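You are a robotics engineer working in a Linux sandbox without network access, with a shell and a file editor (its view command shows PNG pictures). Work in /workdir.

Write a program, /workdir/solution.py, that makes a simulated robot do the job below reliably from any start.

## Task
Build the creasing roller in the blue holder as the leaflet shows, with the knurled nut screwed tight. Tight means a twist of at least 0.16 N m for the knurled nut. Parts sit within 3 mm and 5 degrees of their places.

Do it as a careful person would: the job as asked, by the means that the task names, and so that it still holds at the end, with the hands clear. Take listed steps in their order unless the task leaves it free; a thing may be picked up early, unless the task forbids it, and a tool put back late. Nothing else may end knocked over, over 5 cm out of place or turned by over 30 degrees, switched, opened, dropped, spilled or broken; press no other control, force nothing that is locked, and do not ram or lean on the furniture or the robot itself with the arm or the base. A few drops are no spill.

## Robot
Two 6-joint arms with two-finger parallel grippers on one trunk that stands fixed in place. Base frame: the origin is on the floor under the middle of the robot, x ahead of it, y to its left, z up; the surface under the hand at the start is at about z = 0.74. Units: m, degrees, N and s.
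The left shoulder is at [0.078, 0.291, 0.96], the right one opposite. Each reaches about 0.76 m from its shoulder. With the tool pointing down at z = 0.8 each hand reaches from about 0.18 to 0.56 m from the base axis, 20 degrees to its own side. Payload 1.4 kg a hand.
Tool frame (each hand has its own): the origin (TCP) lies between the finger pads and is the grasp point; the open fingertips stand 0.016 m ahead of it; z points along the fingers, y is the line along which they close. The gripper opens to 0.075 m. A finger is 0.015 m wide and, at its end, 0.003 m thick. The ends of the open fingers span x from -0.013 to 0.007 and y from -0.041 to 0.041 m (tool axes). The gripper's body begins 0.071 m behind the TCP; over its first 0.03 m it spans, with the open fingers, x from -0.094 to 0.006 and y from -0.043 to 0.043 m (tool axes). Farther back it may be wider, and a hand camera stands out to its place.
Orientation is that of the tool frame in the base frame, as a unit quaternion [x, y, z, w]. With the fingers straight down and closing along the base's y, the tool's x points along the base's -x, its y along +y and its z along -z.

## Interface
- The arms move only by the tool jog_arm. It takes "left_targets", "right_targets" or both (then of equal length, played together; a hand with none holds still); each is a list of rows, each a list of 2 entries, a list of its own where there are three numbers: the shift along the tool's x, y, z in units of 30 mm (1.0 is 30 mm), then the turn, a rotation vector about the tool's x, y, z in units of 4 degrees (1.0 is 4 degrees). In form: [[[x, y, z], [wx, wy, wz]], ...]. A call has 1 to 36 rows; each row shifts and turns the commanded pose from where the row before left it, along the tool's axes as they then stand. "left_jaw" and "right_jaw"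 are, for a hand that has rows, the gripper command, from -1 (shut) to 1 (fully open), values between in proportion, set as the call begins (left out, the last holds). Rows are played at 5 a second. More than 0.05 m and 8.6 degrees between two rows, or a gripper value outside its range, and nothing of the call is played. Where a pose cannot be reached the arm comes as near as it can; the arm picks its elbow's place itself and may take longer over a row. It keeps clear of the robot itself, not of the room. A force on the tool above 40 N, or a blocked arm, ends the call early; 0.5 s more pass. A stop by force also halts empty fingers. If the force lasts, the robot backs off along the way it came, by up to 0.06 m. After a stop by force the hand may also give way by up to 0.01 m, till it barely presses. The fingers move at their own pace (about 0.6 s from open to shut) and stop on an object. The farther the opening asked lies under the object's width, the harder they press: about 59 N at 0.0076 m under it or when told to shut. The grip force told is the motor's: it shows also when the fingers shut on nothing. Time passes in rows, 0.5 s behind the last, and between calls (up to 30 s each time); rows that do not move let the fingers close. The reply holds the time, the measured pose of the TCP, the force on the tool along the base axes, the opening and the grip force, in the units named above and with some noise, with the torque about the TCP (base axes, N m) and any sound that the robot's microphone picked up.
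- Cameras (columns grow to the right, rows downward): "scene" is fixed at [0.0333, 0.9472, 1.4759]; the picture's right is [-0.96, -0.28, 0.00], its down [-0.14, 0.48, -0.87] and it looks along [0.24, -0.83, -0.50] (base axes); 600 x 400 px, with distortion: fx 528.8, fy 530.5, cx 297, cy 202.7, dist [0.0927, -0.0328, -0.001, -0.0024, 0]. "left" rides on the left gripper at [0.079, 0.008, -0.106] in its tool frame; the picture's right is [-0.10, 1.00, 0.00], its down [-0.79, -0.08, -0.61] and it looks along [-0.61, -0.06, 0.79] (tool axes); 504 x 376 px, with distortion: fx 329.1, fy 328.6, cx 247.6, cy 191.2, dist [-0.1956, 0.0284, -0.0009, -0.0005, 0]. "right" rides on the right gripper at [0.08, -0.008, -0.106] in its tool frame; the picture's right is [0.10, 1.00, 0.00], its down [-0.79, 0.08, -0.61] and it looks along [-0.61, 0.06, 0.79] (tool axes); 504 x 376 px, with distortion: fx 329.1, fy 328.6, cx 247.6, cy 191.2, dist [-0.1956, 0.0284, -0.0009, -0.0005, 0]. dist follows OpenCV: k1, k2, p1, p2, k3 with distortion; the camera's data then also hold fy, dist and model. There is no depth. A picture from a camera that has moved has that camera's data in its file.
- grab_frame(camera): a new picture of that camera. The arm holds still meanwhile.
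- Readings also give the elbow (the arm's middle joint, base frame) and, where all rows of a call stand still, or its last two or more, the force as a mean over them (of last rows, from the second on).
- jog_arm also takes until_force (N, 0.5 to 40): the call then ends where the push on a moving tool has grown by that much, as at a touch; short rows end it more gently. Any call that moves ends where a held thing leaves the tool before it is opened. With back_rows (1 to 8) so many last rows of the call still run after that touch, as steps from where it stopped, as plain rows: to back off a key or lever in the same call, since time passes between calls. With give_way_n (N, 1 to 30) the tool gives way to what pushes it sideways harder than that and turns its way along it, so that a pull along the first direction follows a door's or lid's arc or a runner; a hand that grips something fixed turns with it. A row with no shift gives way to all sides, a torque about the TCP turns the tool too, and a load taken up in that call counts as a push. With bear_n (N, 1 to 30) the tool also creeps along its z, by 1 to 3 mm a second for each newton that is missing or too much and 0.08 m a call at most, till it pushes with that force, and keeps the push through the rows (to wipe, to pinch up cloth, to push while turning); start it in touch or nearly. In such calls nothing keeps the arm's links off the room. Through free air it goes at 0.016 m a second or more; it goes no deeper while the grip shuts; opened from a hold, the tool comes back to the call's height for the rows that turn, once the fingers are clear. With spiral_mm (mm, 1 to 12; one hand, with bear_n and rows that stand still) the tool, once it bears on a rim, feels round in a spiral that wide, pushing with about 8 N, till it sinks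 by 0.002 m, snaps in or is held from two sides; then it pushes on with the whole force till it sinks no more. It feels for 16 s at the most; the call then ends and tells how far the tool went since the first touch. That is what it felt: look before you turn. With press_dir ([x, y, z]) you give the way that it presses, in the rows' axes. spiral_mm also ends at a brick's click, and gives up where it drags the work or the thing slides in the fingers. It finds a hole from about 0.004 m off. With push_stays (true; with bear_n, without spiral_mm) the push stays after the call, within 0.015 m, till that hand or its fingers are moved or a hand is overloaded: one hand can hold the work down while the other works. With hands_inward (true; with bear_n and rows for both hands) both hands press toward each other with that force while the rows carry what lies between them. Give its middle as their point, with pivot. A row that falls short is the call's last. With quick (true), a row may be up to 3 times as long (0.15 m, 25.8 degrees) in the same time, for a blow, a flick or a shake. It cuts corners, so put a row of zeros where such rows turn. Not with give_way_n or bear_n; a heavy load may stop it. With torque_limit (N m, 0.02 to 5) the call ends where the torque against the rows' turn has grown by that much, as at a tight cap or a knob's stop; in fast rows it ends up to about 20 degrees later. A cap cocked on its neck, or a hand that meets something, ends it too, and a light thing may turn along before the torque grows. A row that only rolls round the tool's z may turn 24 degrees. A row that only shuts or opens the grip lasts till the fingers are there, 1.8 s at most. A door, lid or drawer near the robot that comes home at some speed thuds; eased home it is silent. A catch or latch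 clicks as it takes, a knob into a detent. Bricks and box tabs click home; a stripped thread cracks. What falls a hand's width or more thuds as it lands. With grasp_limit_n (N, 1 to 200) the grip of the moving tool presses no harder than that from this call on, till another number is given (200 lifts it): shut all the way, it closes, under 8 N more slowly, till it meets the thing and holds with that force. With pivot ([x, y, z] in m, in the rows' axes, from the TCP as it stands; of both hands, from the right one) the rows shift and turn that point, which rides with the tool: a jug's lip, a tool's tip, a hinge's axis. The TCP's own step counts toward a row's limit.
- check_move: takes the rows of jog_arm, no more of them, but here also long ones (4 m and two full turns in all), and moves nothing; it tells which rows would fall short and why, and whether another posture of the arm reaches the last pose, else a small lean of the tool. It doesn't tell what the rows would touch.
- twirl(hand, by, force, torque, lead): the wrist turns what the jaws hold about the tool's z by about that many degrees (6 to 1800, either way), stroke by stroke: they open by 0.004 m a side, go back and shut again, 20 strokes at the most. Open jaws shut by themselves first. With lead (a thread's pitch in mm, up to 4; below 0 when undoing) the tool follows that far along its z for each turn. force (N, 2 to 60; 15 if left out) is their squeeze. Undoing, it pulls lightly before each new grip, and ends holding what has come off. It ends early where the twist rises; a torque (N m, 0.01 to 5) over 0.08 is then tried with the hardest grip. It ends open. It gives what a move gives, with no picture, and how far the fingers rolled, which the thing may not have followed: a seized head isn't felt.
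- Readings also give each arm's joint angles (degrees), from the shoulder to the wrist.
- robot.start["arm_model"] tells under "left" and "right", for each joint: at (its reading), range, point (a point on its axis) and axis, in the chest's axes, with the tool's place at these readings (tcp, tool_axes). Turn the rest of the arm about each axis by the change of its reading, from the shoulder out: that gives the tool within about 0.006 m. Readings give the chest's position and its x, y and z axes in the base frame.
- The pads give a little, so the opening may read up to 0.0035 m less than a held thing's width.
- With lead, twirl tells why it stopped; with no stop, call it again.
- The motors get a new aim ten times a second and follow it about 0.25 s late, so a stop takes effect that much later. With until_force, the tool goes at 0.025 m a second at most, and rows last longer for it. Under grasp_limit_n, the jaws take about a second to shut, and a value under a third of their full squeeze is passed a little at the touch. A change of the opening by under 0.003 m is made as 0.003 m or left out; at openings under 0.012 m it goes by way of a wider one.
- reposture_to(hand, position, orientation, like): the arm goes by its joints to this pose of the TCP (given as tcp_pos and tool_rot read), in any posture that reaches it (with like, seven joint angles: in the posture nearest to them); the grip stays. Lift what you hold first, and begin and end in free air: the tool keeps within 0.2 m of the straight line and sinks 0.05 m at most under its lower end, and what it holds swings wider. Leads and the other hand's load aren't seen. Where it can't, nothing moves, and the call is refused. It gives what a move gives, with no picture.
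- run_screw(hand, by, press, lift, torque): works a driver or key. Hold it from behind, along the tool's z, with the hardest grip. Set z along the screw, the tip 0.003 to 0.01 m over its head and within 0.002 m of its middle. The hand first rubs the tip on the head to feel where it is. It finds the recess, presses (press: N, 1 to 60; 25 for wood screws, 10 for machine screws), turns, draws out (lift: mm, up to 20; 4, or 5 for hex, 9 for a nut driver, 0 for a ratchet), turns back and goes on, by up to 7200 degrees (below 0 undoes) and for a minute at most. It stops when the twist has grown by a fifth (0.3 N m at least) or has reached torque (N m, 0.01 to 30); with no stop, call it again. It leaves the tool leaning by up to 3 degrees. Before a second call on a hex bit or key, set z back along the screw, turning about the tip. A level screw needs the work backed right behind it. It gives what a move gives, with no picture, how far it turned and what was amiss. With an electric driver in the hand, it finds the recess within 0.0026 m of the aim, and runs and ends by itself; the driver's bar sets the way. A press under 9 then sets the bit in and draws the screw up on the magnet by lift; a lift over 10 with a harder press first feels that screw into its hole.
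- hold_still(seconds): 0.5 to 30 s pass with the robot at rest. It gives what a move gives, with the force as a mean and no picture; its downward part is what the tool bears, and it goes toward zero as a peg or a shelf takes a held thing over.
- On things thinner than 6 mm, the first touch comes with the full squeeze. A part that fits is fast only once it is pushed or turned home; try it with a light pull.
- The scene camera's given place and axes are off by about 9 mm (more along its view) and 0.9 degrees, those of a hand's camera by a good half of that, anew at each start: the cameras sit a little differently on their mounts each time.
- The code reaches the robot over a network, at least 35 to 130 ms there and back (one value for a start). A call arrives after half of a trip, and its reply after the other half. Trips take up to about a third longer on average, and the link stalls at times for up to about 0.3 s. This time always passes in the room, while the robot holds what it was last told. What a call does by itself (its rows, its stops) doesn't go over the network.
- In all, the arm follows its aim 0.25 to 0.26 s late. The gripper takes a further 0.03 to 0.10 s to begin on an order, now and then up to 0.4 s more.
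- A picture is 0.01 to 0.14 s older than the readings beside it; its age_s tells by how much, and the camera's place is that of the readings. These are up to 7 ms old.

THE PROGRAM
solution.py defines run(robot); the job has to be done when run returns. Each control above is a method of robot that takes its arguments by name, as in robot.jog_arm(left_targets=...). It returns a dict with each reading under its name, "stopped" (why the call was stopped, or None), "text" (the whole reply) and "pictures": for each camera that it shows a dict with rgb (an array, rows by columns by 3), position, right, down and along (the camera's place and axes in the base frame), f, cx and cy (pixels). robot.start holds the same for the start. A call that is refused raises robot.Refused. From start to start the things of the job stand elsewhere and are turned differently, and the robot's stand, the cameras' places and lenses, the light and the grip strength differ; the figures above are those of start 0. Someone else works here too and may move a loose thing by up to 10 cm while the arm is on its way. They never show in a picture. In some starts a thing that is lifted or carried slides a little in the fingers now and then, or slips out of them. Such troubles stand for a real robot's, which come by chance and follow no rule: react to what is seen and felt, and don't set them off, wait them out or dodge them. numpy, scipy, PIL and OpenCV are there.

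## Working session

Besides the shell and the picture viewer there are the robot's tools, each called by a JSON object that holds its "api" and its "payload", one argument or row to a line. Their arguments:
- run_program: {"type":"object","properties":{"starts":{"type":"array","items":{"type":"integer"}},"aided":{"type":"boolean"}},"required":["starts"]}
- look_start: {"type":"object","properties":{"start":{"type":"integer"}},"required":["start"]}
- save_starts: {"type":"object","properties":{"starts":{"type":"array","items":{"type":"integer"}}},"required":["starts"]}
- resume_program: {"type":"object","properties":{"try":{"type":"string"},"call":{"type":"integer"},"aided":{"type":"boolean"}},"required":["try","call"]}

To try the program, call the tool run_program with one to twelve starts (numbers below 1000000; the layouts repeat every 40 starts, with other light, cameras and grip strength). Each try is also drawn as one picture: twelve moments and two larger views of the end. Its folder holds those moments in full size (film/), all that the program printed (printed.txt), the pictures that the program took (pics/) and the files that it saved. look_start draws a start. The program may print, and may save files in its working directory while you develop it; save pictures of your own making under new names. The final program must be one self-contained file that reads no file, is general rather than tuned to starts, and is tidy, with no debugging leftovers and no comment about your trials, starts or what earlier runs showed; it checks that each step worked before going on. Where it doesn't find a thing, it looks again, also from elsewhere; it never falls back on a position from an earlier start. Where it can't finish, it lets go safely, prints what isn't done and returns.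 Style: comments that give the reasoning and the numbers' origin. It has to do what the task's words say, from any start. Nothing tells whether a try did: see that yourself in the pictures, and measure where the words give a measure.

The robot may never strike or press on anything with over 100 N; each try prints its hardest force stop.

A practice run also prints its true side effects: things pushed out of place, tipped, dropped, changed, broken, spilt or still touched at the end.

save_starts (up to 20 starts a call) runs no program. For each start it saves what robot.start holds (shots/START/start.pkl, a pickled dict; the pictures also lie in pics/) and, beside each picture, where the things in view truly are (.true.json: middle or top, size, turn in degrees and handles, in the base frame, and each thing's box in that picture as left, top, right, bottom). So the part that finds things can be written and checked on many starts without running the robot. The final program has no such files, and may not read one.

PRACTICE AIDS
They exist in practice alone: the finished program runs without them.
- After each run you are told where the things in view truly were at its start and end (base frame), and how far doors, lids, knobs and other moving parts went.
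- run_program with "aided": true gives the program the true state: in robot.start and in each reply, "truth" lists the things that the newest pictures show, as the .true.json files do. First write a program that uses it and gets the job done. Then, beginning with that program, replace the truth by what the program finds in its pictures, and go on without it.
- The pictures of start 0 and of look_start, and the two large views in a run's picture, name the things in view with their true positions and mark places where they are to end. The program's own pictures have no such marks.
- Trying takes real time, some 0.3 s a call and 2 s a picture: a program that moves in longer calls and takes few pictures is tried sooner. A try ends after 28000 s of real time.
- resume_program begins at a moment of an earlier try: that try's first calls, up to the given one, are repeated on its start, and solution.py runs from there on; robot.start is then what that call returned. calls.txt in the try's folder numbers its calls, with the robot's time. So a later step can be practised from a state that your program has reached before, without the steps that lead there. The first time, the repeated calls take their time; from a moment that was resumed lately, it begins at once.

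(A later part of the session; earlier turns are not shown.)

```bash
cd /workdir; sed -n 481,925p dev/final_solution.py
```

```text
            tint = "grey"
        # The spindle's flange looks like a ring too, but it has no mat round it.
        if has_tint(photo.tones_at(guess + circle(0.029)), "mat").mean() < 0.25:
            continue
        # From close by, the tall spacer's bore looks much larger than the others.
        bore = max((photo.fit_bore(guess, radius) for radius in (0.0058, largest)),
                   key=lambda fit: fit.support)
        if bore.support < 0.8 or not 0.0035 < bore.values[2] < 1.15 * largest:
            continue
        pixel = photo.camera.project(guess + (*bore.values[:2], 0))
        kind = ({"gold": CREASING_WHEEL, "red": SHORT_SPACER, "black": FEED_WHEEL}.get(tint)
                or grey_kind(photo, pixel, bore.values[2]))
        if kind:
            found.append(Sighting(kind, pixel, 0.0, np.array([(TABLE + kind.height) * UP] * 2),
                                  np.array([pixel] * 2), np.eye(2), np.full(2, 0.13)))
    return found


def top_circles(kind, glare):
    """The rim and the bore of a ring's top, or the rim of the spindle's flange."""
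    radii = [kind.face + glare] + [kind.bore - glare] * (kind is not SPINDLE)
    return np.vstack([circle(radius, kind.height, 40) for radius in radii])


def slid(values, pivot):
    """The pose of a shift, and then a swing about the line along y through a pivot."""
    return pose(pivot, turn((0, values[3], 0))) @ pose(values[:3] - pivot)


def fit_top(photo, kind, frame, spread, guess, pivot=np.zeros(3)):
    """Fits those circles. The values are as for slid, and last what glare adds to the face."""
    def outline(values):
        now, points = frame @ slid(values, pivot), top_circles(kind, values[4])
        return apply(now, points), unit(np.cross(points, UP)) @ now[:3, :3].T

    # On its near side, the flange is brighter than its own wall, whose foot is an edge too.
    toward = unit(apply(inverse(frame), photo.camera.pose[:3, 3]) * (1, 1, 0))
    rising = kind is SPINDLE and circle(1.0, count=40) @ toward > 0.4
    return photo.fit(outline, np.zeros(5), (*spread, 0.00005), (3, 3, 2, 1.5), rising, guess)


def clearest(photo, kind, frames, costs):
    """The index of the frame at which a thing's circles lie best on edges, less its cost."""
    inner, outer = (top_circles(kind, step)[::2] @ frames[:, :3, :3].transpose(0, 2, 1)
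                    + frames[:, None, :3, 3] for step in (-0.0007, 0.0007))
    contrast = np.tanh(np.linalg.norm(photo.tones_at(inner) - photo.tones_at(outer), axis=2) / 0.15)
    return np.argmax(contrast.mean(1) - costs)


def find_top(photo, kind, frame, height=1e-5):
    """Fits an upright thing that is up to 12 mm beside a frame, and about height off its level.

    The fit's support is over 0.65 where the thing is, and under 0.6 on bare mat or another part.
    """
    shifts = grid(0.012, 0.0005)
    best = clearest(photo, kind, frame @ np.array([pose(shift) for shift in shifts]),
                    0.1 * np.linalg.norm(shifts, axis=1) / 0.012)
    return fit_top(photo, kind, frame, (0.01, 0.01, height, 1e-4), (*shifts[best], 0, 0))


def find_flange(photo, frame, pivot):
    """A guess for fit_top, where the spindle has slid by up to 5 cm and swung by 30 degrees."""
    guesses = np.array(list(product([0], (-0.0007, 0, 0.0007), np.arange(-0.05, 0.005, 0.002),
                                    np.arange(-0.5, 0.5, 0.006), [0])))
    frames = frame @ np.array([slid(guess, pivot) for guess in guesses])
    return guesses[clearest(photo, SPINDLE, frames, 0.1 * abs(guesses[:, 3]))]


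def square(half, z, count):
    """Points along a square's sides, clear of its corners, and the sides' directions."""
    side = np.stack([np.full(count, half), np.linspace(-0.75, 0.75, count) * half,
                     np.full(count, z)], 1)
    quarters = [turn(k * np.pi / 2 * UP) for k in range(4)]
    return (np.vstack([side @ q.T for q in quarters]),
            np.repeat([q[:, 1] for q in quarters], count, 0))


def foot_support(photo, frame):
    """How well the outline of the spindle's foot lies on edges, if that is its frame."""
    eye = apply(inverse(frame), photo.camera.pose[:3, 3])
    toward = unit(eye * (1, 1, 0))
    # What shows is the near sides of its end and three of its four long edges, as far as
    # they stand out beyond the flange. All of them are a little rounded.
    end, along = square(FOOT_HALF, 0.0012, 8)
    corners = apply(spun(45), circle(1.38 * FOOT_HALF, count=4))
    edges = np.vstack([corners + z * UP for z in np.linspace(0.002, 0.012, 8)])
    model, ways = np.vstack([end, edges]), np.vstack([along, np.tile(UP, (len(edges), 1))])
    on_flange = model + (eye - model) * (FOOT - model[:, 2:]) / (eye[2] - model[:, 2:])
    shown = (np.r_[np.cross(along, UP) @ toward > 0.15, edges @ toward > min(edges @ toward) + 1e-6]
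             & (np.linalg.norm(on_flange[:, :2], axis=1) > FLANGE_RADIUS + 0.001))
    points, ways = apply(frame, model[shown]), ways[shown] @ frame[:3, :3].T
    offsets, strength = photo.edges(*photo.camera.outline(points, ways), 1)
    return np.mean(np.exp(-0.5 * (offsets / 0.4) ** 2) * np.tanh(strength / 10))


def find_foot(shots):
    """The yaw (degrees) of the foot in the spindle's frame, from (photo, frame) pairs.

    The foot mirrors what lies round it, so it takes pictures over several grounds.
    """
    def support(yaw):
        return sum(foot_support(photo, frame @ spun(yaw)) for photo, frame in shots)

    return max(np.arange(0, 90, 1.5), key=support)


def placed(place):
    return pose((place[0], place[1], 0), turn(place[2] * UP))


def box_outline(kind):
    z = TABLE + kind.height
    parts = [square(kind.half, z, 12)] + [square(SOCKET, z, 6)] * (kind is HOLDER)
    return [np.vstack(both) for both in zip(*parts)]


def trace_box(photo, kind, place, known):
    """Fits the square top of the holder or the block, from a place that is nearly right."""
    model, along = box_outline(kind)

    # The fourth value lets the outline grow: the camera's height may be off.
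    def outline(v):
        return apply(placed(v), model * (1 + v[3], 1 + v[3], 1)), along @ turn(v[2] * UP).T

    fit = photo.fit(outline, (*place, 0), (0.005, 0.005, 0.1, 0.003 if known else 0.03),
                    (5, 2.5, 1.5))
    good, shown = fit.good, photo.shows(outline(fit.values)[0])
    sides = good[:48].reshape(4, 12).sum(1) >= 5
    if not (sides[::2].any() and sides[1::2].any()) or good.sum() < 0.7 * shown.sum():
        return None
    frame, z = placed(fit.values), TABLE + kind.height
    face = apply(frame, square(kind.half - 0.005, z, 6)[0])
    face = photo.tones_at(face[photo.shows(face)])
    if len(face) < 6 or has_tint(face, kind.tint).mean() < 0.7:
        return None
    if not known:
        # Without a place to go by, it must show nearly whole, with its socket or the spindle.
        middle = photo.tones_at(apply(frame, circle(0.004, z)))
        odd = np.linalg.norm(middle - np.median(face, 0), axis=1).mean()
        if shown.mean() < 0.75 or sides.sum() < 3 or odd < 0.25 or abs(fit.values[3]) > 0.08:
            return None
    return Sighting(kind, photo.camera.project(apply(frame, z * UP)), fit.values[2], model[good],
                    fit.pixels[good], fit.normals[good], np.full(good.sum(), 0.45))


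def find_box(photo, kind):
    """Searches patches of the right tint for a square with edges all round and an odd middle."""
    z, size = TABLE + kind.height, round(1000 * kind.half)
    points, tones, seen = photo.plan(z, *WORKPLACE, cell=0.002)
    tinted = (has_tint(tones, kind.tint) & seen).astype(np.float32)
    # The top fills its own square, and little of its tint lies well outside that.
    fill = cv2.blur(tinted, (size, size)) - 1.5 * cv2.blur(tinted, (3 * size, 3 * size))
    peaks = np.argwhere((fill > 0.3) & (fill == cv2.dilate(fill, np.ones((size, size)))))
    for peak in sorted(map(tuple, peaks), key=lambda cell: -fill[cell])[:4]:
        spots, tones, seen = photo.plan(z, points[peak][:2] - 0.09, points[peak][:2] + 0.09)
        tinted = has_tint(tones, kind.tint) & seen
        if not tinted.any():
            continue
        rims = np.sqrt(sum(np.square(g).sum(2) for g in np.gradient(tones, axis=(0, 1))))
        rims = cv2.GaussianBlur(np.minimum(rims / 0.06, 1) * seen, (0, 0), 1.2)
        odd = np.minimum(np.linalg.norm(tones - np.median(tones[tinted], 0), axis=2) / 0.4, 1)
        middles = np.mgrid[56:126:2, 56:126:2].reshape(2, -1).T
        best = (0, None)
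        for yaw in np.radians(np.arange(-45, 45, 4)):
            score = 0
            for image, comb, weight in ((rims, box_outline(kind)[0], 1.0),
                                        (tinted, square(kind.half - 0.004, 0, 6)[0], 1.0),
                                        (odd * seen, circle(0.004, count=8), 0.5)):
                teeth = 1000 * comb @ turn(yaw * UP).T
                cells = middles[:, None] + teeth[:, :2].round().astype(int)
                score = score + weight * image[cells[..., 0], cells[..., 1]].mean(1)
            best = max(best, (score.max(), (*spots[tuple(middles[np.argmax(score)])][:2], yaw)))
        sighting = trace_box(photo, kind, best[1], known=False)
        if sighting:
            return sighting
    return None


def find_fingertip(photo, expected):
    """The pixel of a fingertip's near corner, where it stands out against the mat."""
    u, v = expected.round().astype(int)
    tones = cv2.GaussianBlur(photo.tones[v - 32:v + 50, u - 32:u + 32], (0, 0), 0.8)
    labels = ndimage.label((tones[..., 0] < 0.12) & (tones[..., 2] < -0.15))[0]
    rising = labels[-1][labels[-1] > 0]
    if not rising.size:
        return None
    rows, columns = np.nonzero(labels == np.bincount(rising).argmax())
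    top = rows.min()
    tip = np.array([columns[rows <= top + 2].mean() + u - 32, top + v - 32])
    beside = sample(photo.tones, tip + [(0, -6), (-9, 0), (9, 0), (-12, 5), (12, 5)])
    if top < 3 or (rows == top + 5).sum() > 13 or not has_tint(beside, "mat").all():
        return None
    for _ in range(2):
        tip[1] -= photo.edges(tip + [(-1, 0), (0, 0), (1, 0)],
                              np.tile([0.0, -1], (3, 1)), 3, True)[0].mean()
        out = np.repeat([(-1.0, 0), (1.0, 0)], 2, 0)
        flanks = photo.edges(tip + [(-4, 3), (-4, 4), (4, 3), (4, 4)], out, 3, True)[0]
        tip[0] += flanks @ out[:, 0] / 4
    return tip


def find_tip(photo, place, swing):
    """The spindle's tip near a place: the far half of its end, and the thread's two flanks."""
    away = np.append(unit(place[:2] - photo.camera.pose[:2, 3]), 0)
    across = np.cross(UP, away)
    angles = np.radians([-90] * 10 + list(range(-57, 60, 6)) + [90] * 10)[:, None]
    out = np.cos(angles) * away + np.sin(angles) * across
    flank = np.linspace(0.016, 0.003, 10)
    depth = np.r_[flank, [0] * 20, flank[::-1]][:, None]
    model = place + np.where(depth, THREAD_RADIUS, END_RADIUS) * out - depth * UP
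    along = np.vstack([[UP] * 10, np.cross(UP, out[10:30]), [-UP] * 10])
    shifts = grid(0.004, 0.0004)
    inner, outer = (photo.tones_at(model + shifts[:, None] + side * out)
                    for side in (-0.0007, 0.0007))
    # Steel has no green in it, which tells the tip from the mat whatever its shade.
    score = (np.tanh(np.linalg.norm((inner - outer) * (3, 1, 1), axis=2) / 0.3)
             - np.tanh(abs(inner[..., 0]) / 0.15))
    shift = shifts[np.argmax(score.mean(1))]
    fit = photo.fit(lambda v: (model + (*v, 0), along), shift[:2], (0.002, 0.002), (2.5, 1.5))
    if fit.good[10:30].sum() < 13 or fit.support < 0.6:
        return None
    # The picture is good to 0.4 mm, but says nothing along its line of sight. The place is good
    # to 0.3 mm, but only to 1.3 mm in the direction in which the arm swings.
    ray = unit(place + (*fit.values, 0) - photo.camera.pose[:3, 3])
    seen = (np.eye(3) - np.outer(ray, ray)) / 0.4 ** 2
    known = np.linalg.inv(0.3 ** 2 * np.eye(3) + 1.3 ** 2 * np.outer(swing, swing))
    return place + np.linalg.solve(seen + known, seen @ (*fit.values, 0))


# ----------------------------------------------------------------------------------------
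# The map: where things lie and what the arms' errors are, fitted together to all pictures.
# ----------------------------------------------------------------------------------------
class Mark:
    """A thing at one place. When it is moved, it gets a new mark."""

    def __init__(self, kind, index):
        self.kind, self.slot = kind, slice(index, index + 3)
        self.seen = 0
        self.gone = False


# slack is the part of the joints' errors that is new in each picture.
View = namedtuple("View", "name angles levers slack camera sightings")


class Map:
    SLACK = np.radians(0.03)    # what the arm's model leaves unexplained, per joint
    FINGERTIPS = np.array([(0.006, side * (WIDE / 2 + 0.0015), 0.016) for side in (-1, 1)])

    def __init__(self, start):
        self.arms = arms = {name: Kinematics(start, name) for name in ("left", "right")}
        self.slots = {name: slice(i * Kinematics.COUNT, (i + 1) * Kinematics.COUNT)
                      for i, name in enumerate(arms)}
        self.spread = np.tile(Kinematics.SPREAD, len(arms))
        self.prior = np.concatenate([arm.usual for arm in arms.values()])
        self.values = self.prior.copy()
        self.links = {name: arm.flawed(arm.usual) for name, arm in arms.items()}
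        self.views, self.marks = [], []
        self.tips = {name: ([], []) for name in arms}
        self.lens = {name: Camera(start["pictures"][name]) for name in arms}

    def errors(self, name):
        return self.values[self.slots[name]]

    def place(self, mark):
        return self.values[mark.slot]

    def seat(self, name):
        """The camera's true pose in the tool frame."""
        return self.arms[name].seat @ nudge(self.errors(name)[Kinematics.SEAT])

    def aim(self, view):
        """Sets the view's camera to its true pose; returns how the errors move it."""
        view.camera.pose, slope = self.arms[view.name].camera(self.errors(view.name), view)
        return slope

    def misfit(self, view):
        """The view's misfits (px), and their slopes by the values and by its slack."""
        motion, pairs = self.aim(view), view.sightings
        counts = [len(s.points) for _, s in pairs]
        points = np.vstack([apply(placed(self.place(m)), s.points) for m, s in pairs])
        pixels = np.vstack([s.pixels for _, s in pairs])
        normals = np.vstack([s.normals for _, s in pairs])
        misfit = ((pixels - view.camera.project(points)) * normals).sum(1)
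        by_point = np.einsum("ni,nij->nj", normals, view.camera.slope(points))
        by_arm = np.hstack([-by_point,
                            np.cross(by_point, points - view.camera.pose[:3, 3])]) @ motion
        slope = np.zeros((len(misfit), len(self.values)))
        slope[:, self.slots[view.name]] = by_arm
        for (mark, _), end, count in zip(pairs, np.cumsum(counts), counts):
            rows = slice(end - count, end)
            spoke = points[rows, :2] - self.place(mark)[:2]
            x, y = by_point[rows, :2].T
            slope[rows, mark.slot] = np.stack([x, y, y * spoke[:, 0] - x * spoke[:, 1]], 1)
        return misfit, slope, by_arm[:, 5:36:6]

    def note_fingertips(self, name, photo):
        self.lens[name].pose = self.arms[name].seat
        for found, pixel in zip(self.tips[name], self.lens[name].project(self.FINGERTIPS)):
            tip = find_fingertip(photo, pixel)
            if tip is not None:
                found.append(tip)

    def tip_misfit(self, name):
        """The open fingertips in the picture tie the camera to the hand that carries it."""
        camera, points = self.lens[name], self.FINGERTIPS
        camera.pose = self.seat(name)
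        misfit = [np.median(found, 0) for found in self.tips[name]] - camera.project(points)
        by_point = camera.slope(points)
        by_turn = np.cross(by_point, (points - camera.pose[:3, 3])[:, None])
        slope = np.zeros((4, len(self.values)))
        slope[:, self.slots[name]][:, Kinematics.SEAT] = np.concatenate(
            [-by_point @ camera.pose[:3, :3], by_turn @ camera.pose[:3, :3]], 2).reshape(4, 6)
        return misfit.ravel(), slope

    def refine(self, tolerance):
        """One Gauss-Newton step, with each view's slack eliminated.

        Misfits of more than about three times the tolerance (px) count for little.
        """
        normal = np.diag(self.spread ** -2)
        pull = (self.prior - self.values) / self.spread ** 2
        for name, tips in self.tips.items():
            if all(tips):
                misfit, slope = self.tip_misfit(name)
                normal += slope.T @ slope / 0.3 ** 2
                pull += slope.T @ misfit / 0.3 ** 2
        follow = []
        for view in filter(lambda v: v.sightings, self.views):
            misfit, slope, by_slack = self.misfit(view)
            sigma = np.concatenate([s.sigma for _, s in view.sightings])
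            weights = 1 / sigma ** 2 / (1 + (misfit / 3) ** 2 / (sigma ** 2 + tolerance ** 2)) ** 2
            own = np.linalg.inv(by_slack.T * weights @ by_slack + np.eye(6) / self.SLACK ** 2)
            shared = by_slack.T * weights @ slope
            own_pull = by_slack.T * weights @ misfit - view.slack / self.SLACK ** 2
            normal += slope.T * weights @ slope - shared.T @ own @ shared
            pull += slope.T * weights @ misfit - shared.T @ own @ own_pull
            follow.append((view, own @ own_pull, own @ shared))
        step = np.linalg.solve(normal, pull)
        self.values += step
        self.links = {name: arm.flawed(self.errors(name)) for name, arm in self.arms.items()}
        for view, alone, shared in follow:
            view.slack[:] += alone - shared @ step

    def mark(self, kind, place):
        """A new mark at (x, y, yaw)."""
        self.marks.append(Mark(kind, len(self.values)))
        self.values, self.prior = np.append(self.values, place), np.append(self.prior, place)
        self.spread = np.append(self.spread, (0.1, 0.1, 1.0))
        return self.marks[-1]

    def confirm(self, mark):
        """Things cannot overlap, so what else was marked where this one lies is gone."""
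        for other in self.marks:
            if (other is not mark and other.kind is not HOLDER
                    and np.linalg.norm((self.place(other) - self.place(mark))[:2]) < 0.024):
                other.gone = True
        return mark

    def renew(self, mark, shift=(0, 0)):
        """A new mark for a thing that may have shifted, so that earlier pictures don't hold it."""
        return self.confirm(self.mark(mark.kind, self.place(mark) + (*shift, 0)))

    def pair(self, view, sighting, reach):
        """Books a sighting on the nearest mark of its kind within reach, or on a new one."""
        place = view.camera.at_height(sighting.middle, TABLE + sighting.kind.height)[:2]
        near = [(np.linalg.norm(self.place(m)[:2] - place), m) for m in self.marks
                if m.kind is sighting.kind and not m.gone]
        distance, mark = min(near, key=lambda both: both[0], default=(np.inf, None))
        if distance >= reach:
            mark = self.mark(sighting.kind, (*place, sighting.yaw))
        # A square looks the same every quarter turn.
        quarters = round((sighting.yaw - self.place(mark)[2]) / (np.pi / 2))
        view.sightings.append(
            (mark, sighting._replace(points=apply(spun(90 * quarters), sighting.points))))
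        mark.seen += 1

    def note_bare(self, view, photo):
        """Marks at which the picture shows bare mat are gone."""
        for mark in self.marks:
            kind = mark.kind
            if kind is HOLDER or any(mark is seen for seen, _ in view.sightings):
                continue
            radius = 0.7 * kind.half if kind is BLOCK else (kind.face + kind.bore) / 2
            top = np.append(self.place(mark)[:2], TABLE + kind.height) + circle(radius)
            if photo.shows(top).all() and has_tint(photo.tones_at(top), "mat").mean() > 0.6:
                mark.gone = True

    def calibrate(self, shots, search):
        """The first fit, from (photo, view) pairs taken while the errors were unknown."""
        # The same thing may show centimetres apart at first, so only its kind tells which it
        # is; the two creasing wheels have to wait for the second round.
        self.views = [view for _, view in shots]
        for reach, tolerances in ((np.inf, (30, 30, 10, 3, 3, 1, 1)), (0.012, (3, 3, 1, 1)),
                                  (0.003, (1, 0, 0))):
            count = len(self.arms) * Kinematics.COUNT
            self.values, self.prior, self.spread = (
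                numbers[:count] for numbers in (self.values, self.prior, self.spread))
            self.marks = []
            for photo, view in shots:
                view.sightings.clear()
                self.aim(view)
                for sighting in search(photo):
                    if reach < 1 or sighting.kind is not CREASING_WHEEL:
                        self.pair(view, sighting, reach)
                if reach < 0.01:
                    self.note_bare(view, photo)
            for tolerance in tolerances:
                self.refine(tolerance)
        for view in self.views:
            self.aim(view)
        # Where pictures disagree on what lies at a place, the most of them are believed.
        for mark in sorted(self.marks, key=lambda m: -m.seen):
            if not mark.gone:
                self.confirm(mark)

    def strays(self, view):
        """The view's (mark, sighting) pairs that are more than a pixel off."""
        if not view.sightings:
            return []
        ends = np.cumsum([len(sighting.points) for _, sighting in view.sightings])
        return [pair for pair, misfit in zip(view.sightings, np.split(self.misfit(view)[0], ends))
                if np.sqrt(np.mean(misfit ** 2)) > 1.0]

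    def add(self, view, photo, sightings):
        """Takes in a later picture."""
        self.views.append(view)
        for sighting in sightings:
            self.pair(view, sighting, 0.015)
        for tolerance in (2, 0.5, 0):
            self.refine(tolerance)
        # What won't fit its mark has been moved a little, unless it is the fixed holder.
        for stray in self.strays(view):
            view.sightings[:] = [pair for pair in view.sightings if pair is not stray]
            if stray[0].kind is not HOLDER:
                self.pair(view, stray[1]._replace(yaw=self.place(stray[0])[2]), 0)
        for mark, _ in view.sightings:
            self.confirm(mark)
        self.aim(view)
        self.note_bare(view, photo)


# ----------------------------------------------------------------------------------------
# Moving a hand to true poses.
# ----------------------------------------------------------------------------------------
```

```bash
cd /workdir; cp dev/final_solution.py solution.py; cp solution.py dev/solution_054.py; python -m pyflakes solution.py 2>&1 | head; python -c "import solution"; grep -nE "note\(|truth|DEV|mark_step|open\(" solution.py; rm -rf __pycache__
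```

```text
python3.13: No module named pyflakes
150:# An arm's kinematics, with the errors that lie between its readings and the truth.
```

{"api": "run_program", "payload": {
  "starts": [312,313,314,315,316,317,318,319,320,321,322,323],
  "aided": false
}}

```text
start 312: the program ran to its end; ended at 792 s after 481 calls; force stops 0; side effects: none; picture: runs/054_start312/film.png
truly, at the start (base frame, m): steel spindle middle [0.406, 0.201, 0.824], turned -126.0 degrees; feed wheel middle [0.224, 0.199, 0.749], turned 13.0 degrees; short spacer middle [0.303, -0.04, 0.748], turned -169.0 degrees; creasing wheel middle [0.546, -0.266, 0.747], turned -178.0 degrees; long spacer middle [0.418, -0.103, 0.756], turned 9.0 degrees; creasing wheel middle [0.46, 0.06, 0.747], turned -12.0 degrees; steel collar middle [0.239, -0.113, 0.746], turned -149.0 degrees; knurled nut middle [0.321, 0.079, 0.747], turned -55.0 degrees; spindle block middle [0.406, 0.201, 0.755], turned -126.0 degrees; gusset envelope right flap middle [0.349, 0.381, 0.741], turned to -0.0 degrees (shut 90.0, open 0.0); leaflet middle [0.684, 0.028, 0.873], turned -89.0 degrees; gusset envelope right gusset middle [0.349, 0.41, 0.741], turned to -0.0 degrees (shut 90.0, open 0.0)
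truly, at the end (base frame, m): steel spindle middle [0.387, 0.0, 0.828], turned 177.0 degrees; feed wheel middle [0.387, -0.001, 0.789], turned -34.0 degrees; short spacer middle [0.387, 0.0, 0.806], turned -161.0 degrees; creasing wheel middle [0.387, 0.0, 0.867], turned -143.0 degrees; long spacer middle [0.387, 0.0, 0.844], turned 21.0 degrees; creasing wheel middle [0.387, 0.0, 0.821], turned -42.0 degrees; steel collar middle [0.387, 0.0, 0.88], turned -138.0 degrees; knurled nut middle [0.387, 0.0, 0.894], turned -72.0 degrees; gusset envelope right flap middle [0.349, 0.381, 0.741], turned to -0.0 degrees (shut 90.0, open 0.0); gusset envelope right gusset middle [0.349, 0.41, 0.741], turned to -0.0 degrees (shut 90.0, open 0.0); gusset envelope middle [0.349, 0.5, 0.741], turned -90.0 degrees; gusset envelope top gusset middle [0.419, 0.5, 0.741], turned to 0.0 degrees (shut 90.0, open 0.0); spindle block middle [0.404, 0.202, 0.755], turned -126.0 degrees; gusset envelope top flap middle [0.455, 0.5, 0.741], turned to 0.0 degrees (shut 90.0, open 0.0); gusset envelope tab middle [0.492, 0.5, 0.741], turned to 0.0 degrees (shut 90.0, open 0.0)
truly, parts that move: gusset envelope right flap turns from 90 (shut) to 0 (open) degrees: -0 at the start, -0 to -0 on the way, -0 at the end; gusset envelope right gusset turns from 90 (shut) to 0 (open) degrees: -0 at the start, -0 to -0 on the way, -0 at the end; gusset envelope top gusset turns from 90 (shut) to 0 (open) degrees: 0 at the start, 0 to 0 on the way, 0 at the end; gusset envelope top flap turns from 90 (shut) to 0 (open) degrees: 0 at the start, 0 to 0 on the way, 0 at the end; gusset envelope tab turns from 90 (shut) to 0 (open) degrees: 0 at the start, 0 to 0 on the way, 0 at the end; gusset envelope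 bottom gusset turns from 90 (shut) to 0 (open) degrees: 0 at the start, 0 to 0 on the way, 0 at the end; gusset envelope bottom flap turns from 90 (shut) to 0 (open) degrees: 0 at the start, 0 to 0 on the way, 0 at the end; gusset envelope left gusset turns from 90 (shut) to 0 (open) degrees: -0 at the start, -0 to -0 on the way, -0 at the end
The creasing roller is built and its nut is tight.

start 313: the program ran to its end; ended at 761 s after 448 calls; force stops 0; side effects: none; picture: runs/054_start313/film.png
truly, at the start (base frame, m): steel spindle middle [0.446, 0.202, 0.824], turned -95.0 degrees; feed wheel middle [0.476, 0.095, 0.749], turned -69.0 degrees; short spacer middle [0.226, -0.064, 0.748], turned 40.0 degrees; creasing wheel middle [0.306, 0.08, 0.747], turned -7.0 degrees; long spacer middle [0.405, -0.051, 0.756], turned -159.0 degrees; creasing wheel middle [0.46, -0.233, 0.747], turned 4.0 degrees; steel collar middle [0.309, -0.008, 0.746], turned 39.0 degrees; knurled nut middle [0.561, 0.242, 0.747], turned 96.0 degrees; spindle block middle [0.446, 0.202, 0.755], turned -95.0 degrees; gusset envelope right flap middle [0.349, 0.431, 0.741], turned to -0.0 degrees (shut 90.0, open 0.0); gusset envelope right gusset middle [0.349, 0.46, 0.741], turned to -0.0 degrees (shut 90.0, open 0.0); leaflet middle [0.698, -0.013, 0.873], turned -83.0 degrees
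truly, at the end (base frame, m): steel spindle middle [0.387, 0.05, 0.828], turned -93.0 degrees; feed wheel middle [0.388, 0.05, 0.789], turned -93.0 degrees; short spacer middle [0.387, 0.05, 0.806], turned 79.0 degrees; creasing wheel middle [0.387, 0.05, 0.867], turned -95.0 degrees; long spacer middle [0.386, 0.05, 0.844], turned -154.0 degrees; creasing wheel middle [0.387, 0.05, 0.821], turned 37.0 degrees; steel collar middle [0.387, 0.05, 0.88], turned 49.0 degrees; knurled nut middle [0.387, 0.05, 0.894], turned 46.0 degrees; gusset envelope right flap middle [0.349, 0.431, 0.741], turned to -0.0 degrees (shut 90.0, open 0.0); gusset envelope right gusset middle [0.349, 0.46, 0.741], turned to -0.0 degrees (shut 90.0, open 0.0); gusset envelope bottom flap middle [0.233, 0.55, 0.741], turned to 0.0 degrees (shut 90.0, open 0.0); gusset envelope bottom gusset middle [0.281, 0.55, 0.741], turned to 0.0 degrees (shut 90.0, open 0.0); gusset envelope middle [0.349, 0.55, 0.741], turned -90.0 degrees; gusset envelope top gusset middle [0.419, 0.55, 0.741], turned to 0.0 degrees (shut 90.0, open 0.0); spindle block middle [0.443, 0.202, 0.755], turned -95.0 degrees; gusset envelope top flap middle [0.454, 0.55, 0.741], turned to 0.0 degrees (shut 90.0, open 0.0)
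truly, parts that move: gusset envelope right flap turns from 90 (shut) to 0 (open) degrees: -0 at the start, -0 to -0 on the way, -0 at the end; gusset envelope right gusset turns from 90 (shut) to 0 (open) degrees: -0 at the start, -0 to -0 on the way, -0 at the end; gusset envelope bottom gusset turns from 90 (shut) to 0 (open) degrees: 0 at the start, 0 to 0 on the way, 0 at the end; gusset envelope bottom flap turns from 90 (shut) to 0 (open) degrees: 0 at the start, 0 to 0 on the way, 0 at the end; gusset envelope top flap turns from 90 (shut) to 0 (open) degrees: 0 at the start, 0 to 0 on the way, 0 at the end; gusset envelope top gusset turns from 90 (shut) to 0 (open) degrees: 0 at the start, 0 to 0 on the way, 0 at the end; gusset envelope tab turns from 90 (shut) to 0 (open) degrees: 0 at the start, 0 to 0 on the way, 0 at the end; gusset envelope left gusset turns from 90 (shut) to 0 (open) degrees: -0 at the start, -0 to -0 on the way, -0 at the end
The creasing roller is built and its nut is tight.

start 314: the program ran to its end; ended at 814 s after 469 calls; force stops 0; side effects: none; picture: runs/054_start314/film.png
truly, at the start (base frame, m): steel spindle middle [0.386, 0.182, 0.824], turned -61.0 degrees; feed wheel middle [0.284, 0.083, 0.749], turned -98.0 degrees; short spacer middle [0.594, -0.021, 0.748], turned 2.0 degrees; creasing wheel middle [0.333, -0.209, 0.747], turned -54.0 degrees; long spacer middle [0.597, 0.152, 0.756], turned -179.0 degrees; creasing wheel middle [0.378, -0.105, 0.747], turned 85.0 degrees; steel collar middle [0.249, -0.177, 0.746], turned 19.0 degrees; knurled nut middle [0.518, -0.038, 0.747], turned 70.0 degrees; spindle block middle [0.386, 0.182, 0.755], turned -61.0 degrees; gusset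 envelope right flap middle [0.399, 0.381, 0.741], turned to -0.0 degrees (shut 90.0, open 0.0); gusset envelope right gusset middle [0.399, 0.41, 0.741], turned to -0.0 degrees (shut 90.0, open 0.0); gusset envelope bottom gusset middle [0.331, 0.5, 0.741], turned to 0.0 degrees (shut 90.0, open 0.0); gusset envelope middle [0.399, 0.5, 0.741], turned -90.0 degrees; gusset envelope bottom flap middle [0.283, 0.5, 0.741], turned to 0.0 degrees (shut 90.0, open 0.0); gusset envelope top gusset middle [0.469, 0.5, 0.741], turned to 0.0 degrees (shut 90.0, open 0.0); gusset envelope top flap middle [0.505, 0.5, 0.741], turned to 0.0 degrees (shut 90.0, open 0.0)
truly, at the end (base frame, m): steel spindle middle [0.437, 0.0, 0.828], turned -93.0 degrees; feed wheel middle [0.437, 0.0, 0.789], turned -126.0 degrees; short spacer middle [0.437, 0.0, 0.806], turned 10.0 degrees; creasing wheel middle [0.438, 0.0, 0.867], turned -37.0 degrees; long spacer middle [0.437, 0.0, 0.844], turned 154.0 degrees; creasing wheel middle [0.437, 0.0, 0.821], turned 88.0 degrees; steel collar middle [0.437, 0.0, 0.88], turned 63.0 degrees; knurled nut middle [0.437, 0.0, 0.894], turned 90.0 degrees; spindle block middle [0.383, 0.184, 0.755], turned -61.0 degrees
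truly, parts that move: gusset envelope right flap turns from 90 (shut) to 0 (open) degrees: -0 at the start, -0 to -0 on the way, -0 at the end; gusset envelope right gusset turns from 90 (shut) to 0 (open) degrees: -0 at the start, -0 to -0 on the way, -0 at the end; gusset envelope bottom gusset turns from 90 (shut) to 0 (open) degrees: 0 at the start, 0 to 0 on the way, 0 at the end; gusset envelope bottom flap turns from 90 (shut) to 0 (open) degrees: 0 at the start, 0 to 0 on the way, 0 at the end; gusset envelope top gusset turns from 90 (shut) to 0 (open) degrees: 0 at the start, 0 to 0 on the way, 0 at the end; gusset envelope top flap turns from 90 (shut) to 0 (open) degrees: 0 at the start, 0 to 0 on the way, 0 at the end; gusset envelope tab turns from 90 (shut) to 0 (open) degrees: 0 at the start, 0 to 0 on the way, 0 at the end; gusset envelope left gusset turns from 90 (shut) to 0 (open) degrees: -0 at the start, -0 to -0 on the way, -0 at the end
The creasing roller is built and its nut is tight.

start 315: the program ran to its end; ended at 787 s after 461 calls; force stops 0; side effects: none; picture: runs/054_start315/film.png
truly, at the start (base frame, m): steel spindle middle [0.421, 0.101, 0.824], turned -63.0 degrees; feed wheel middle [0.521, -0.042, 0.749], turned 120.0 degrees; short spacer middle [0.433, -0.2, 0.748], turned -157.0 degrees; creasing wheel middle [0.346, -0.07, 0.747], turned -76.0 degrees; long spacer middle [0.381, -0.172, 0.756], turned -170.0 degrees; creasing wheel middle [0.624, -0.353, 0.747], turned -49.0 degrees; steel collar middle [0.51, -0.189, 0.746], turned -30.0 degrees; knurled nut middle [0.598, -0.121, 0.747], turned 133.0 degrees; spindle block middle [0.421, 0.101, 0.755], turned -63.0 degrees; gusset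 envelope right flap middle [0.399, 0.281, 0.741], turned to -0.0 degrees (shut 90.0, open 0.0); gusset envelope right gusset middle [0.399, 0.31, 0.741], turned to -0.0 degrees (shut 90.0, open 0.0); gusset envelope bottom flap middle [0.283, 0.4, 0.741], turned to 0.0 degrees (shut 90.0, open 0.0); gusset envelope bottom gusset middle [0.331, 0.4, 0.741], turned to 0.0 degrees (shut 90.0, open 0.0)
truly, at the end (base frame, m): steel spindle middle [0.437, -0.1, 0.828], turned -93.0 degrees; feed wheel middle [0.437, -0.099, 0.789], turned 150.0 degrees; short spacer middle [0.437, -0.1, 0.806], turned -145.0 degrees; creasing wheel middle [0.436, -0.1, 0.867], turned -119.0 degrees; long spacer middle [0.436, -0.1, 0.844], turned -121.0 degrees; creasing wheel middle [0.437, -0.1, 0.821], turned -18.0 degrees; steel collar middle [0.437, -0.1, 0.88], turned -18.0 degrees; knurled nut middle [0.437, -0.1, 0.894], turned 135.0 degrees; gusset envelope bottom flap middle [0.283, 0.4, 0.741], turned to 0.0 degrees (shut 90.0, open 0.0); gusset envelope bottom gusset middle [0.331, 0.4, 0.741], turned to 0.0 degrees (shut 90.0, open 0.0); gusset envelope middle [0.399, 0.4, 0.741], turned -90.0 degrees; gusset envelope right gusset middle [0.399, 0.31, 0.741], turned to -0.0 degrees (shut 90.0, open 0.0); gusset envelope right flap middle [0.399, 0.281, 0.741], turned to -0.0 degrees (shut 90.0, open 0.0); gusset envelope left gusset middle [0.399, 0.49, 0.741], turned to -0.0 degrees (shut 90.0, open 0.0); gusset envelope top gusset middle [0.469, 0.4, 0.741], turned to 0.0 degrees (shut 90.0, open 0.0); gusset envelope top flap middle [0.505, 0.4, 0.741], turned to 0.0 degrees (shut 90.0, open 0.0)
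truly, parts that move: gusset envelope right flap turns from 90 (shut) to 0 (open) degrees: -0 at the start, -0 to -0 on the way, -0 at the end; gusset envelope right gusset turns from 90 (shut) to 0 (open) degrees: -0 at the start, -0 to -0 on the way, -0 at the end; gusset envelope bottom flap turns from 90 (shut) to 0 (open) degrees: 0 at the start, 0 to 0 on the way, 0 at the end; gusset envelope bottom gusset turns from 90 (shut) to 0 (open) degrees: 0 at the start, 0 to 0 on the way, 0 at the end; gusset envelope top gusset turns from 90 (shut) to 0 (open) degrees: 0 at the start, 0 to 0 on the way, 0 at the end; gusset envelope top flap turns from 90 (shut) to 0 (open) degrees: 0 at the start, 0 to 0 on the way, 0 at the end; gusset envelope tab turns from 90 (shut) to 0 (open) degrees: 0 at the start, 0 to 0 on the way, 0 at the end; gusset envelope left gusset turns from 90 (shut) to 0 (open) degrees: -0 at the start, -0 to -0 on the way, -0 at the end
The creasing roller is built and its nut is tight.

start 316: the program ran to its end; ended at 832 s after 511 calls; force stops 0; side effects: none; picture: runs/054_start316/film.png
truly, at the start (base frame, m): steel spindle middle [0.458, 0.028, 0.824], turned -53.0 degrees; feed wheel middle [0.329, 0.048, 0.749], turned -179.0 degrees; short spacer middle [0.576, -0.182, 0.748], turned 154.0 degrees; creasing wheel middle [0.479, -0.237, 0.747], turned -39.0 degrees; long spacer middle [0.612, -0.082, 0.756], turned -2.0 degrees; creasing wheel middle [0.506, -0.156, 0.747], turned 160.0 degrees; steel collar middle [0.307, -0.1, 0.746], turned 134.0 degrees; knurled nut middle [0.516, -0.063, 0.747], turned 88.0 degrees; spindle block middle [0.458, 0.028, 0.755], turned -53.0 degrees; gusset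 envelope right flap middle [0.399, 0.281, 0.741], turned to -0.0 degrees (shut 90.0, open 0.0); gusset envelope right gusset middle [0.399, 0.31, 0.741], turned to -0.0 degrees (shut 90.0, open 0.0); gusset envelope bottom flap middle [0.283, 0.4, 0.741], turned to 0.0 degrees (shut 90.0, open 0.0); gusset envelope bottom gusset middle [0.331, 0.4, 0.741], turned to 0.0 degrees (shut 90.0, open 0.0); gusset envelope middle [0.399, 0.4, 0.741], turned -90.0 degrees
truly, at the end (base frame, m): steel spindle middle [0.437, -0.1, 0.828], turned -93.0 degrees; feed wheel middle [0.437, -0.1, 0.789], turned 130.0 degrees; short spacer middle [0.437, -0.1, 0.806], turned 166.0 degrees; creasing wheel middle [0.437, -0.1, 0.867], turned -23.0 degrees; long spacer middle [0.437, -0.1, 0.844], turned -10.0 degrees; creasing wheel middle [0.437, -0.1, 0.821], turned 166.0 degrees; steel collar middle [0.437, -0.1, 0.88], turned 120.0 degrees; knurled nut middle [0.437, -0.1, 0.894], turned 130.0 degrees; gusset envelope bottom flap middle [0.283, 0.4, 0.741], turned to 0.0 degrees (shut 90.0, open 0.0); gusset envelope bottom gusset middle [0.331, 0.4, 0.741], turned to 0.0 degrees (shut 90.0, open 0.0); gusset envelope middle [0.399, 0.4, 0.741], turned -90.0 degrees; gusset envelope right gusset middle [0.399, 0.31, 0.741], turned to -0.0 degrees (shut 90.0, open 0.0); gusset envelope right flap middle [0.399, 0.281, 0.741], turned to -0.0 degrees (shut 90.0, open 0.0); gusset envelope top gusset middle [0.469, 0.4, 0.741], turned to 0.0 degrees (shut 90.0, open 0.0); gusset envelope top flap middle [0.505, 0.4, 0.741], turned to 0.0 degrees (shut 90.0, open 0.0); gusset envelope tab middle [0.542, 0.4, 0.741], turned to 0.0 degrees (shut 90.0, open 0.0)
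truly, parts that move: gusset envelope right flap turns from 90 (shut) to 0 (open) degrees: -0 at the start, -0 to -0 on the way, -0 at the end; gusset envelope right gusset turns from 90 (shut) to 0 (open) degrees: -0 at the start, -0 to -0 on the way, -0 at the end; gusset envelope bottom flap turns from 90 (shut) to 0 (open) degrees: 0 at the start, 0 to 0 on the way, 0 at the end; gusset envelope bottom gusset turns from 90 (shut) to 0 (open) degrees: 0 at the start, 0 to 0 on the way, 0 at the end; gusset envelope top gusset turns from 90 (shut) to 0 (open) degrees: 0 at the start, 0 to 0 on the way, 0 at the end; gusset envelope top flap turns from 90 (shut) to 0 (open) degrees: 0 at the start, 0 to 0 on the way, 0 at the end; gusset envelope tab turns from 90 (shut) to 0 (open) degrees: 0 at the start, 0 to 0 on the way, 0 at the end; gusset envelope left gusset turns from 90 (shut) to 0 (open) degrees: -0 at the start, -0 to -0 on the way, -0 at the end
Trying again: the knurled nut slipped out of the fingers.
The creasing roller is built and its nut is tight.

start 317: the program ran to its end; ended at 813 s after 489 calls; force stops 0; side effects: none; picture: runs/054_start317/film.png
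truly, at the start (base frame, m): steel spindle middle [0.479, 0.127, 0.824], turned -99.0 degrees; feed wheel middle [0.594, -0.009, 0.749], turned -83.0 degrees; short spacer middle [0.378, 0.002, 0.748], turned -7.0 degrees; creasing wheel middle [0.384, 0.114, 0.747], turned -69.0 degrees; long spacer middle [0.574, 0.098, 0.756], turned 161.0 degrees; creasing wheel middle [0.266, 0.027, 0.747], turned -155.0 degrees; steel collar middle [0.542, -0.077, 0.746], turned 10.0 degrees; knurled nut middle [0.485, -0.178, 0.747], turned -6.0 degrees; spindle block middle [0.479, 0.127, 0.755], turned -99.0 degrees; gusset envelope right flap middle [0.399, 0.331, 0.741], turned to -0.0 degrees (shut 90.0, open 0.0); gusset envelope right gusset middle [0.399, 0.36, 0.741], turned to -0.0 degrees (shut 90.0, open 0.0); gusset envelope bottom flap middle [0.283, 0.45, 0.741], turned to 0.0 degrees (shut 90.0, open 0.0); gusset envelope bottom gusset middle [0.331, 0.45, 0.741], turned to 0.0 degrees (shut 90.0, open 0.0); gusset envelope middle [0.399, 0.45, 0.741], turned -90.0 degrees; gusset envelope top gusset middle [0.469, 0.45, 0.741], turned to 0.0 degrees (shut 90.0, open 0.0); gusset envelope top flap middle [0.505, 0.45, 0.741], turned to 0.0 degrees (shut 90.0, open 0.0)
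truly, at the end (base frame, m): steel spindle middle [0.437, -0.05, 0.828], turned -93.0 degrees; feed wheel middle [0.437, -0.05, 0.789], turned -81.0 degrees; short spacer middle [0.437, -0.05, 0.806], turned -81.0 degrees; creasing wheel middle [0.437, -0.05, 0.821], turned -61.0 degrees; long spacer middle [0.437, -0.05, 0.844], turned 129.0 degrees; creasing wheel middle [0.437, -0.051, 0.867], turned 177.0 degrees; steel collar middle [0.437, -0.05, 0.88], turned 15.0 degrees; knurled nut middle [0.437, -0.05, 0.894], turned 9.0 degrees; gusset envelope right gusset middle [0.399, 0.36, 0.741], turned to -0.0 degrees (shut 90.0, open 0.0); gusset envelope right flap middle [0.399, 0.331, 0.741], turned to -0.0 degrees (shut 90.0, open 0.0); gusset envelope top gusset middle [0.469, 0.45, 0.741], turned to 0.0 degrees (shut 90.0, open 0.0); gusset envelope top flap middle [0.505, 0.45, 0.741], turned to 0.0 degrees (shut 90.0, open 0.0); spindle block middle [0.475, 0.128, 0.755], turned -99.0 degrees
truly, parts that move: gusset envelope right flap turns from 90 (shut) to 0 (open) degrees: -0 at the start, -0 to -0 on the way, -0 at the end; gusset envelope right gusset turns from 90 (shut) to 0 (open) degrees: -0 at the start, -0 to -0 on the way, -0 at the end; gusset envelope bottom flap turns from 90 (shut) to 0 (open) degrees: 0 at the start, 0 to 0 on the way, 0 at the end; gusset envelope bottom gusset turns from 90 (shut) to 0 (open) degrees: 0 at the start, 0 to 0 on the way, 0 at the end; gusset envelope top gusset turns from 90 (shut) to 0 (open) degrees: 0 at the start, 0 to 0 on the way, 0 at the end; gusset envelope top flap turns from 90 (shut) to 0 (open) degrees: 0 at the start, 0 to 0 on the way, 0 at the end; gusset envelope tab turns from 90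 (shut) to 0 (open) degrees: 0 at the start, 0 to 0 on the way, 0 at the end; gusset envelope left gusset turns from 90 (shut) to 0 (open) degrees: -0 at the start, -0 to -0 on the way, -0 at the end
The creasing roller is built and its nut is tight.

start 318: the program ran to its end; ended at 928 s after 546 calls; force stops 0; side effects: none; picture: runs/054_start318/film.png
truly, at the start (base frame, m): steel spindle middle [0.441, 0.186, 0.824], turned -82.0 degrees; feed wheel middle [0.444, 0.28, 0.749], turned -116.0 degrees; short spacer middle [0.541, 0.151, 0.748], turned 172.0 degrees; creasing wheel middle [0.523, -0.068, 0.747], turned 16.0 degrees; long spacer middle [0.373, 0.265, 0.756], turned 33.0 degrees; creasing wheel middle [0.398, 0.007, 0.747], turned 59.0 degrees; steel collar middle [0.615, -0.018, 0.746], turned -70.0 degrees; knurled nut middle [0.519, 0.218, 0.747], turned -34.0 degrees; spindle block middle [0.441, 0.186, 0.755], turned -82.0 degrees; gusset envelope right flap middle [0.449, 0.431, 0.741], turned to -0.0 degrees (shut 90.0, open 0.0); gusset envelope right gusset middle [0.449, 0.46, 0.741], turned to -0.0 degrees (shut 90.0, open 0.0); gusset envelope bottom flap middle [0.333, 0.55, 0.741], turned to 0.0 degrees (shut 90.0, open 0.0); gusset envelope bottom gusset middle [0.381, 0.55, 0.741], turned to 0.0 degrees (shut 90.0, open 0.0); gusset envelope middle [0.449, 0.55, 0.741], turned -90.0 degrees
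truly, at the end (base frame, m): steel spindle middle [0.487, 0.05, 0.828], turned -93.0 degrees; feed wheel middle [0.487, 0.05, 0.789], turned -102.0 degrees; short spacer middle [0.487, 0.05, 0.806], turned 156.0 degrees; creasing wheel middle [0.487, 0.05, 0.821], turned 23.0 degrees; long spacer middle [0.487, 0.05, 0.844], turned 1.0 degrees; creasing wheel middle [0.487, 0.05, 0.867], turned 98.0 degrees; steel collar middle [0.487, 0.05, 0.88], turned -31.0 degrees; knurled nut middle [0.487, 0.05, 0.894], turned -50.0 degrees; gusset envelope right flap middle [0.449, 0.431, 0.741], turned to -0.0 degrees (shut 90.0, open 0.0); gusset envelope right gusset middle [0.449, 0.46, 0.741], turned to -0.0 degrees (shut 90.0, open 0.0); spindle block middle [0.433, 0.188, 0.755], turned -84.0 degrees; gusset envelope top gusset middle [0.519, 0.55, 0.741], turned to 0.0 degrees (shut 90.0, open 0.0); gusset envelope top flap middle [0.554, 0.55, 0.741], turned to 0.0 degrees (shut 90.0, open 0.0)
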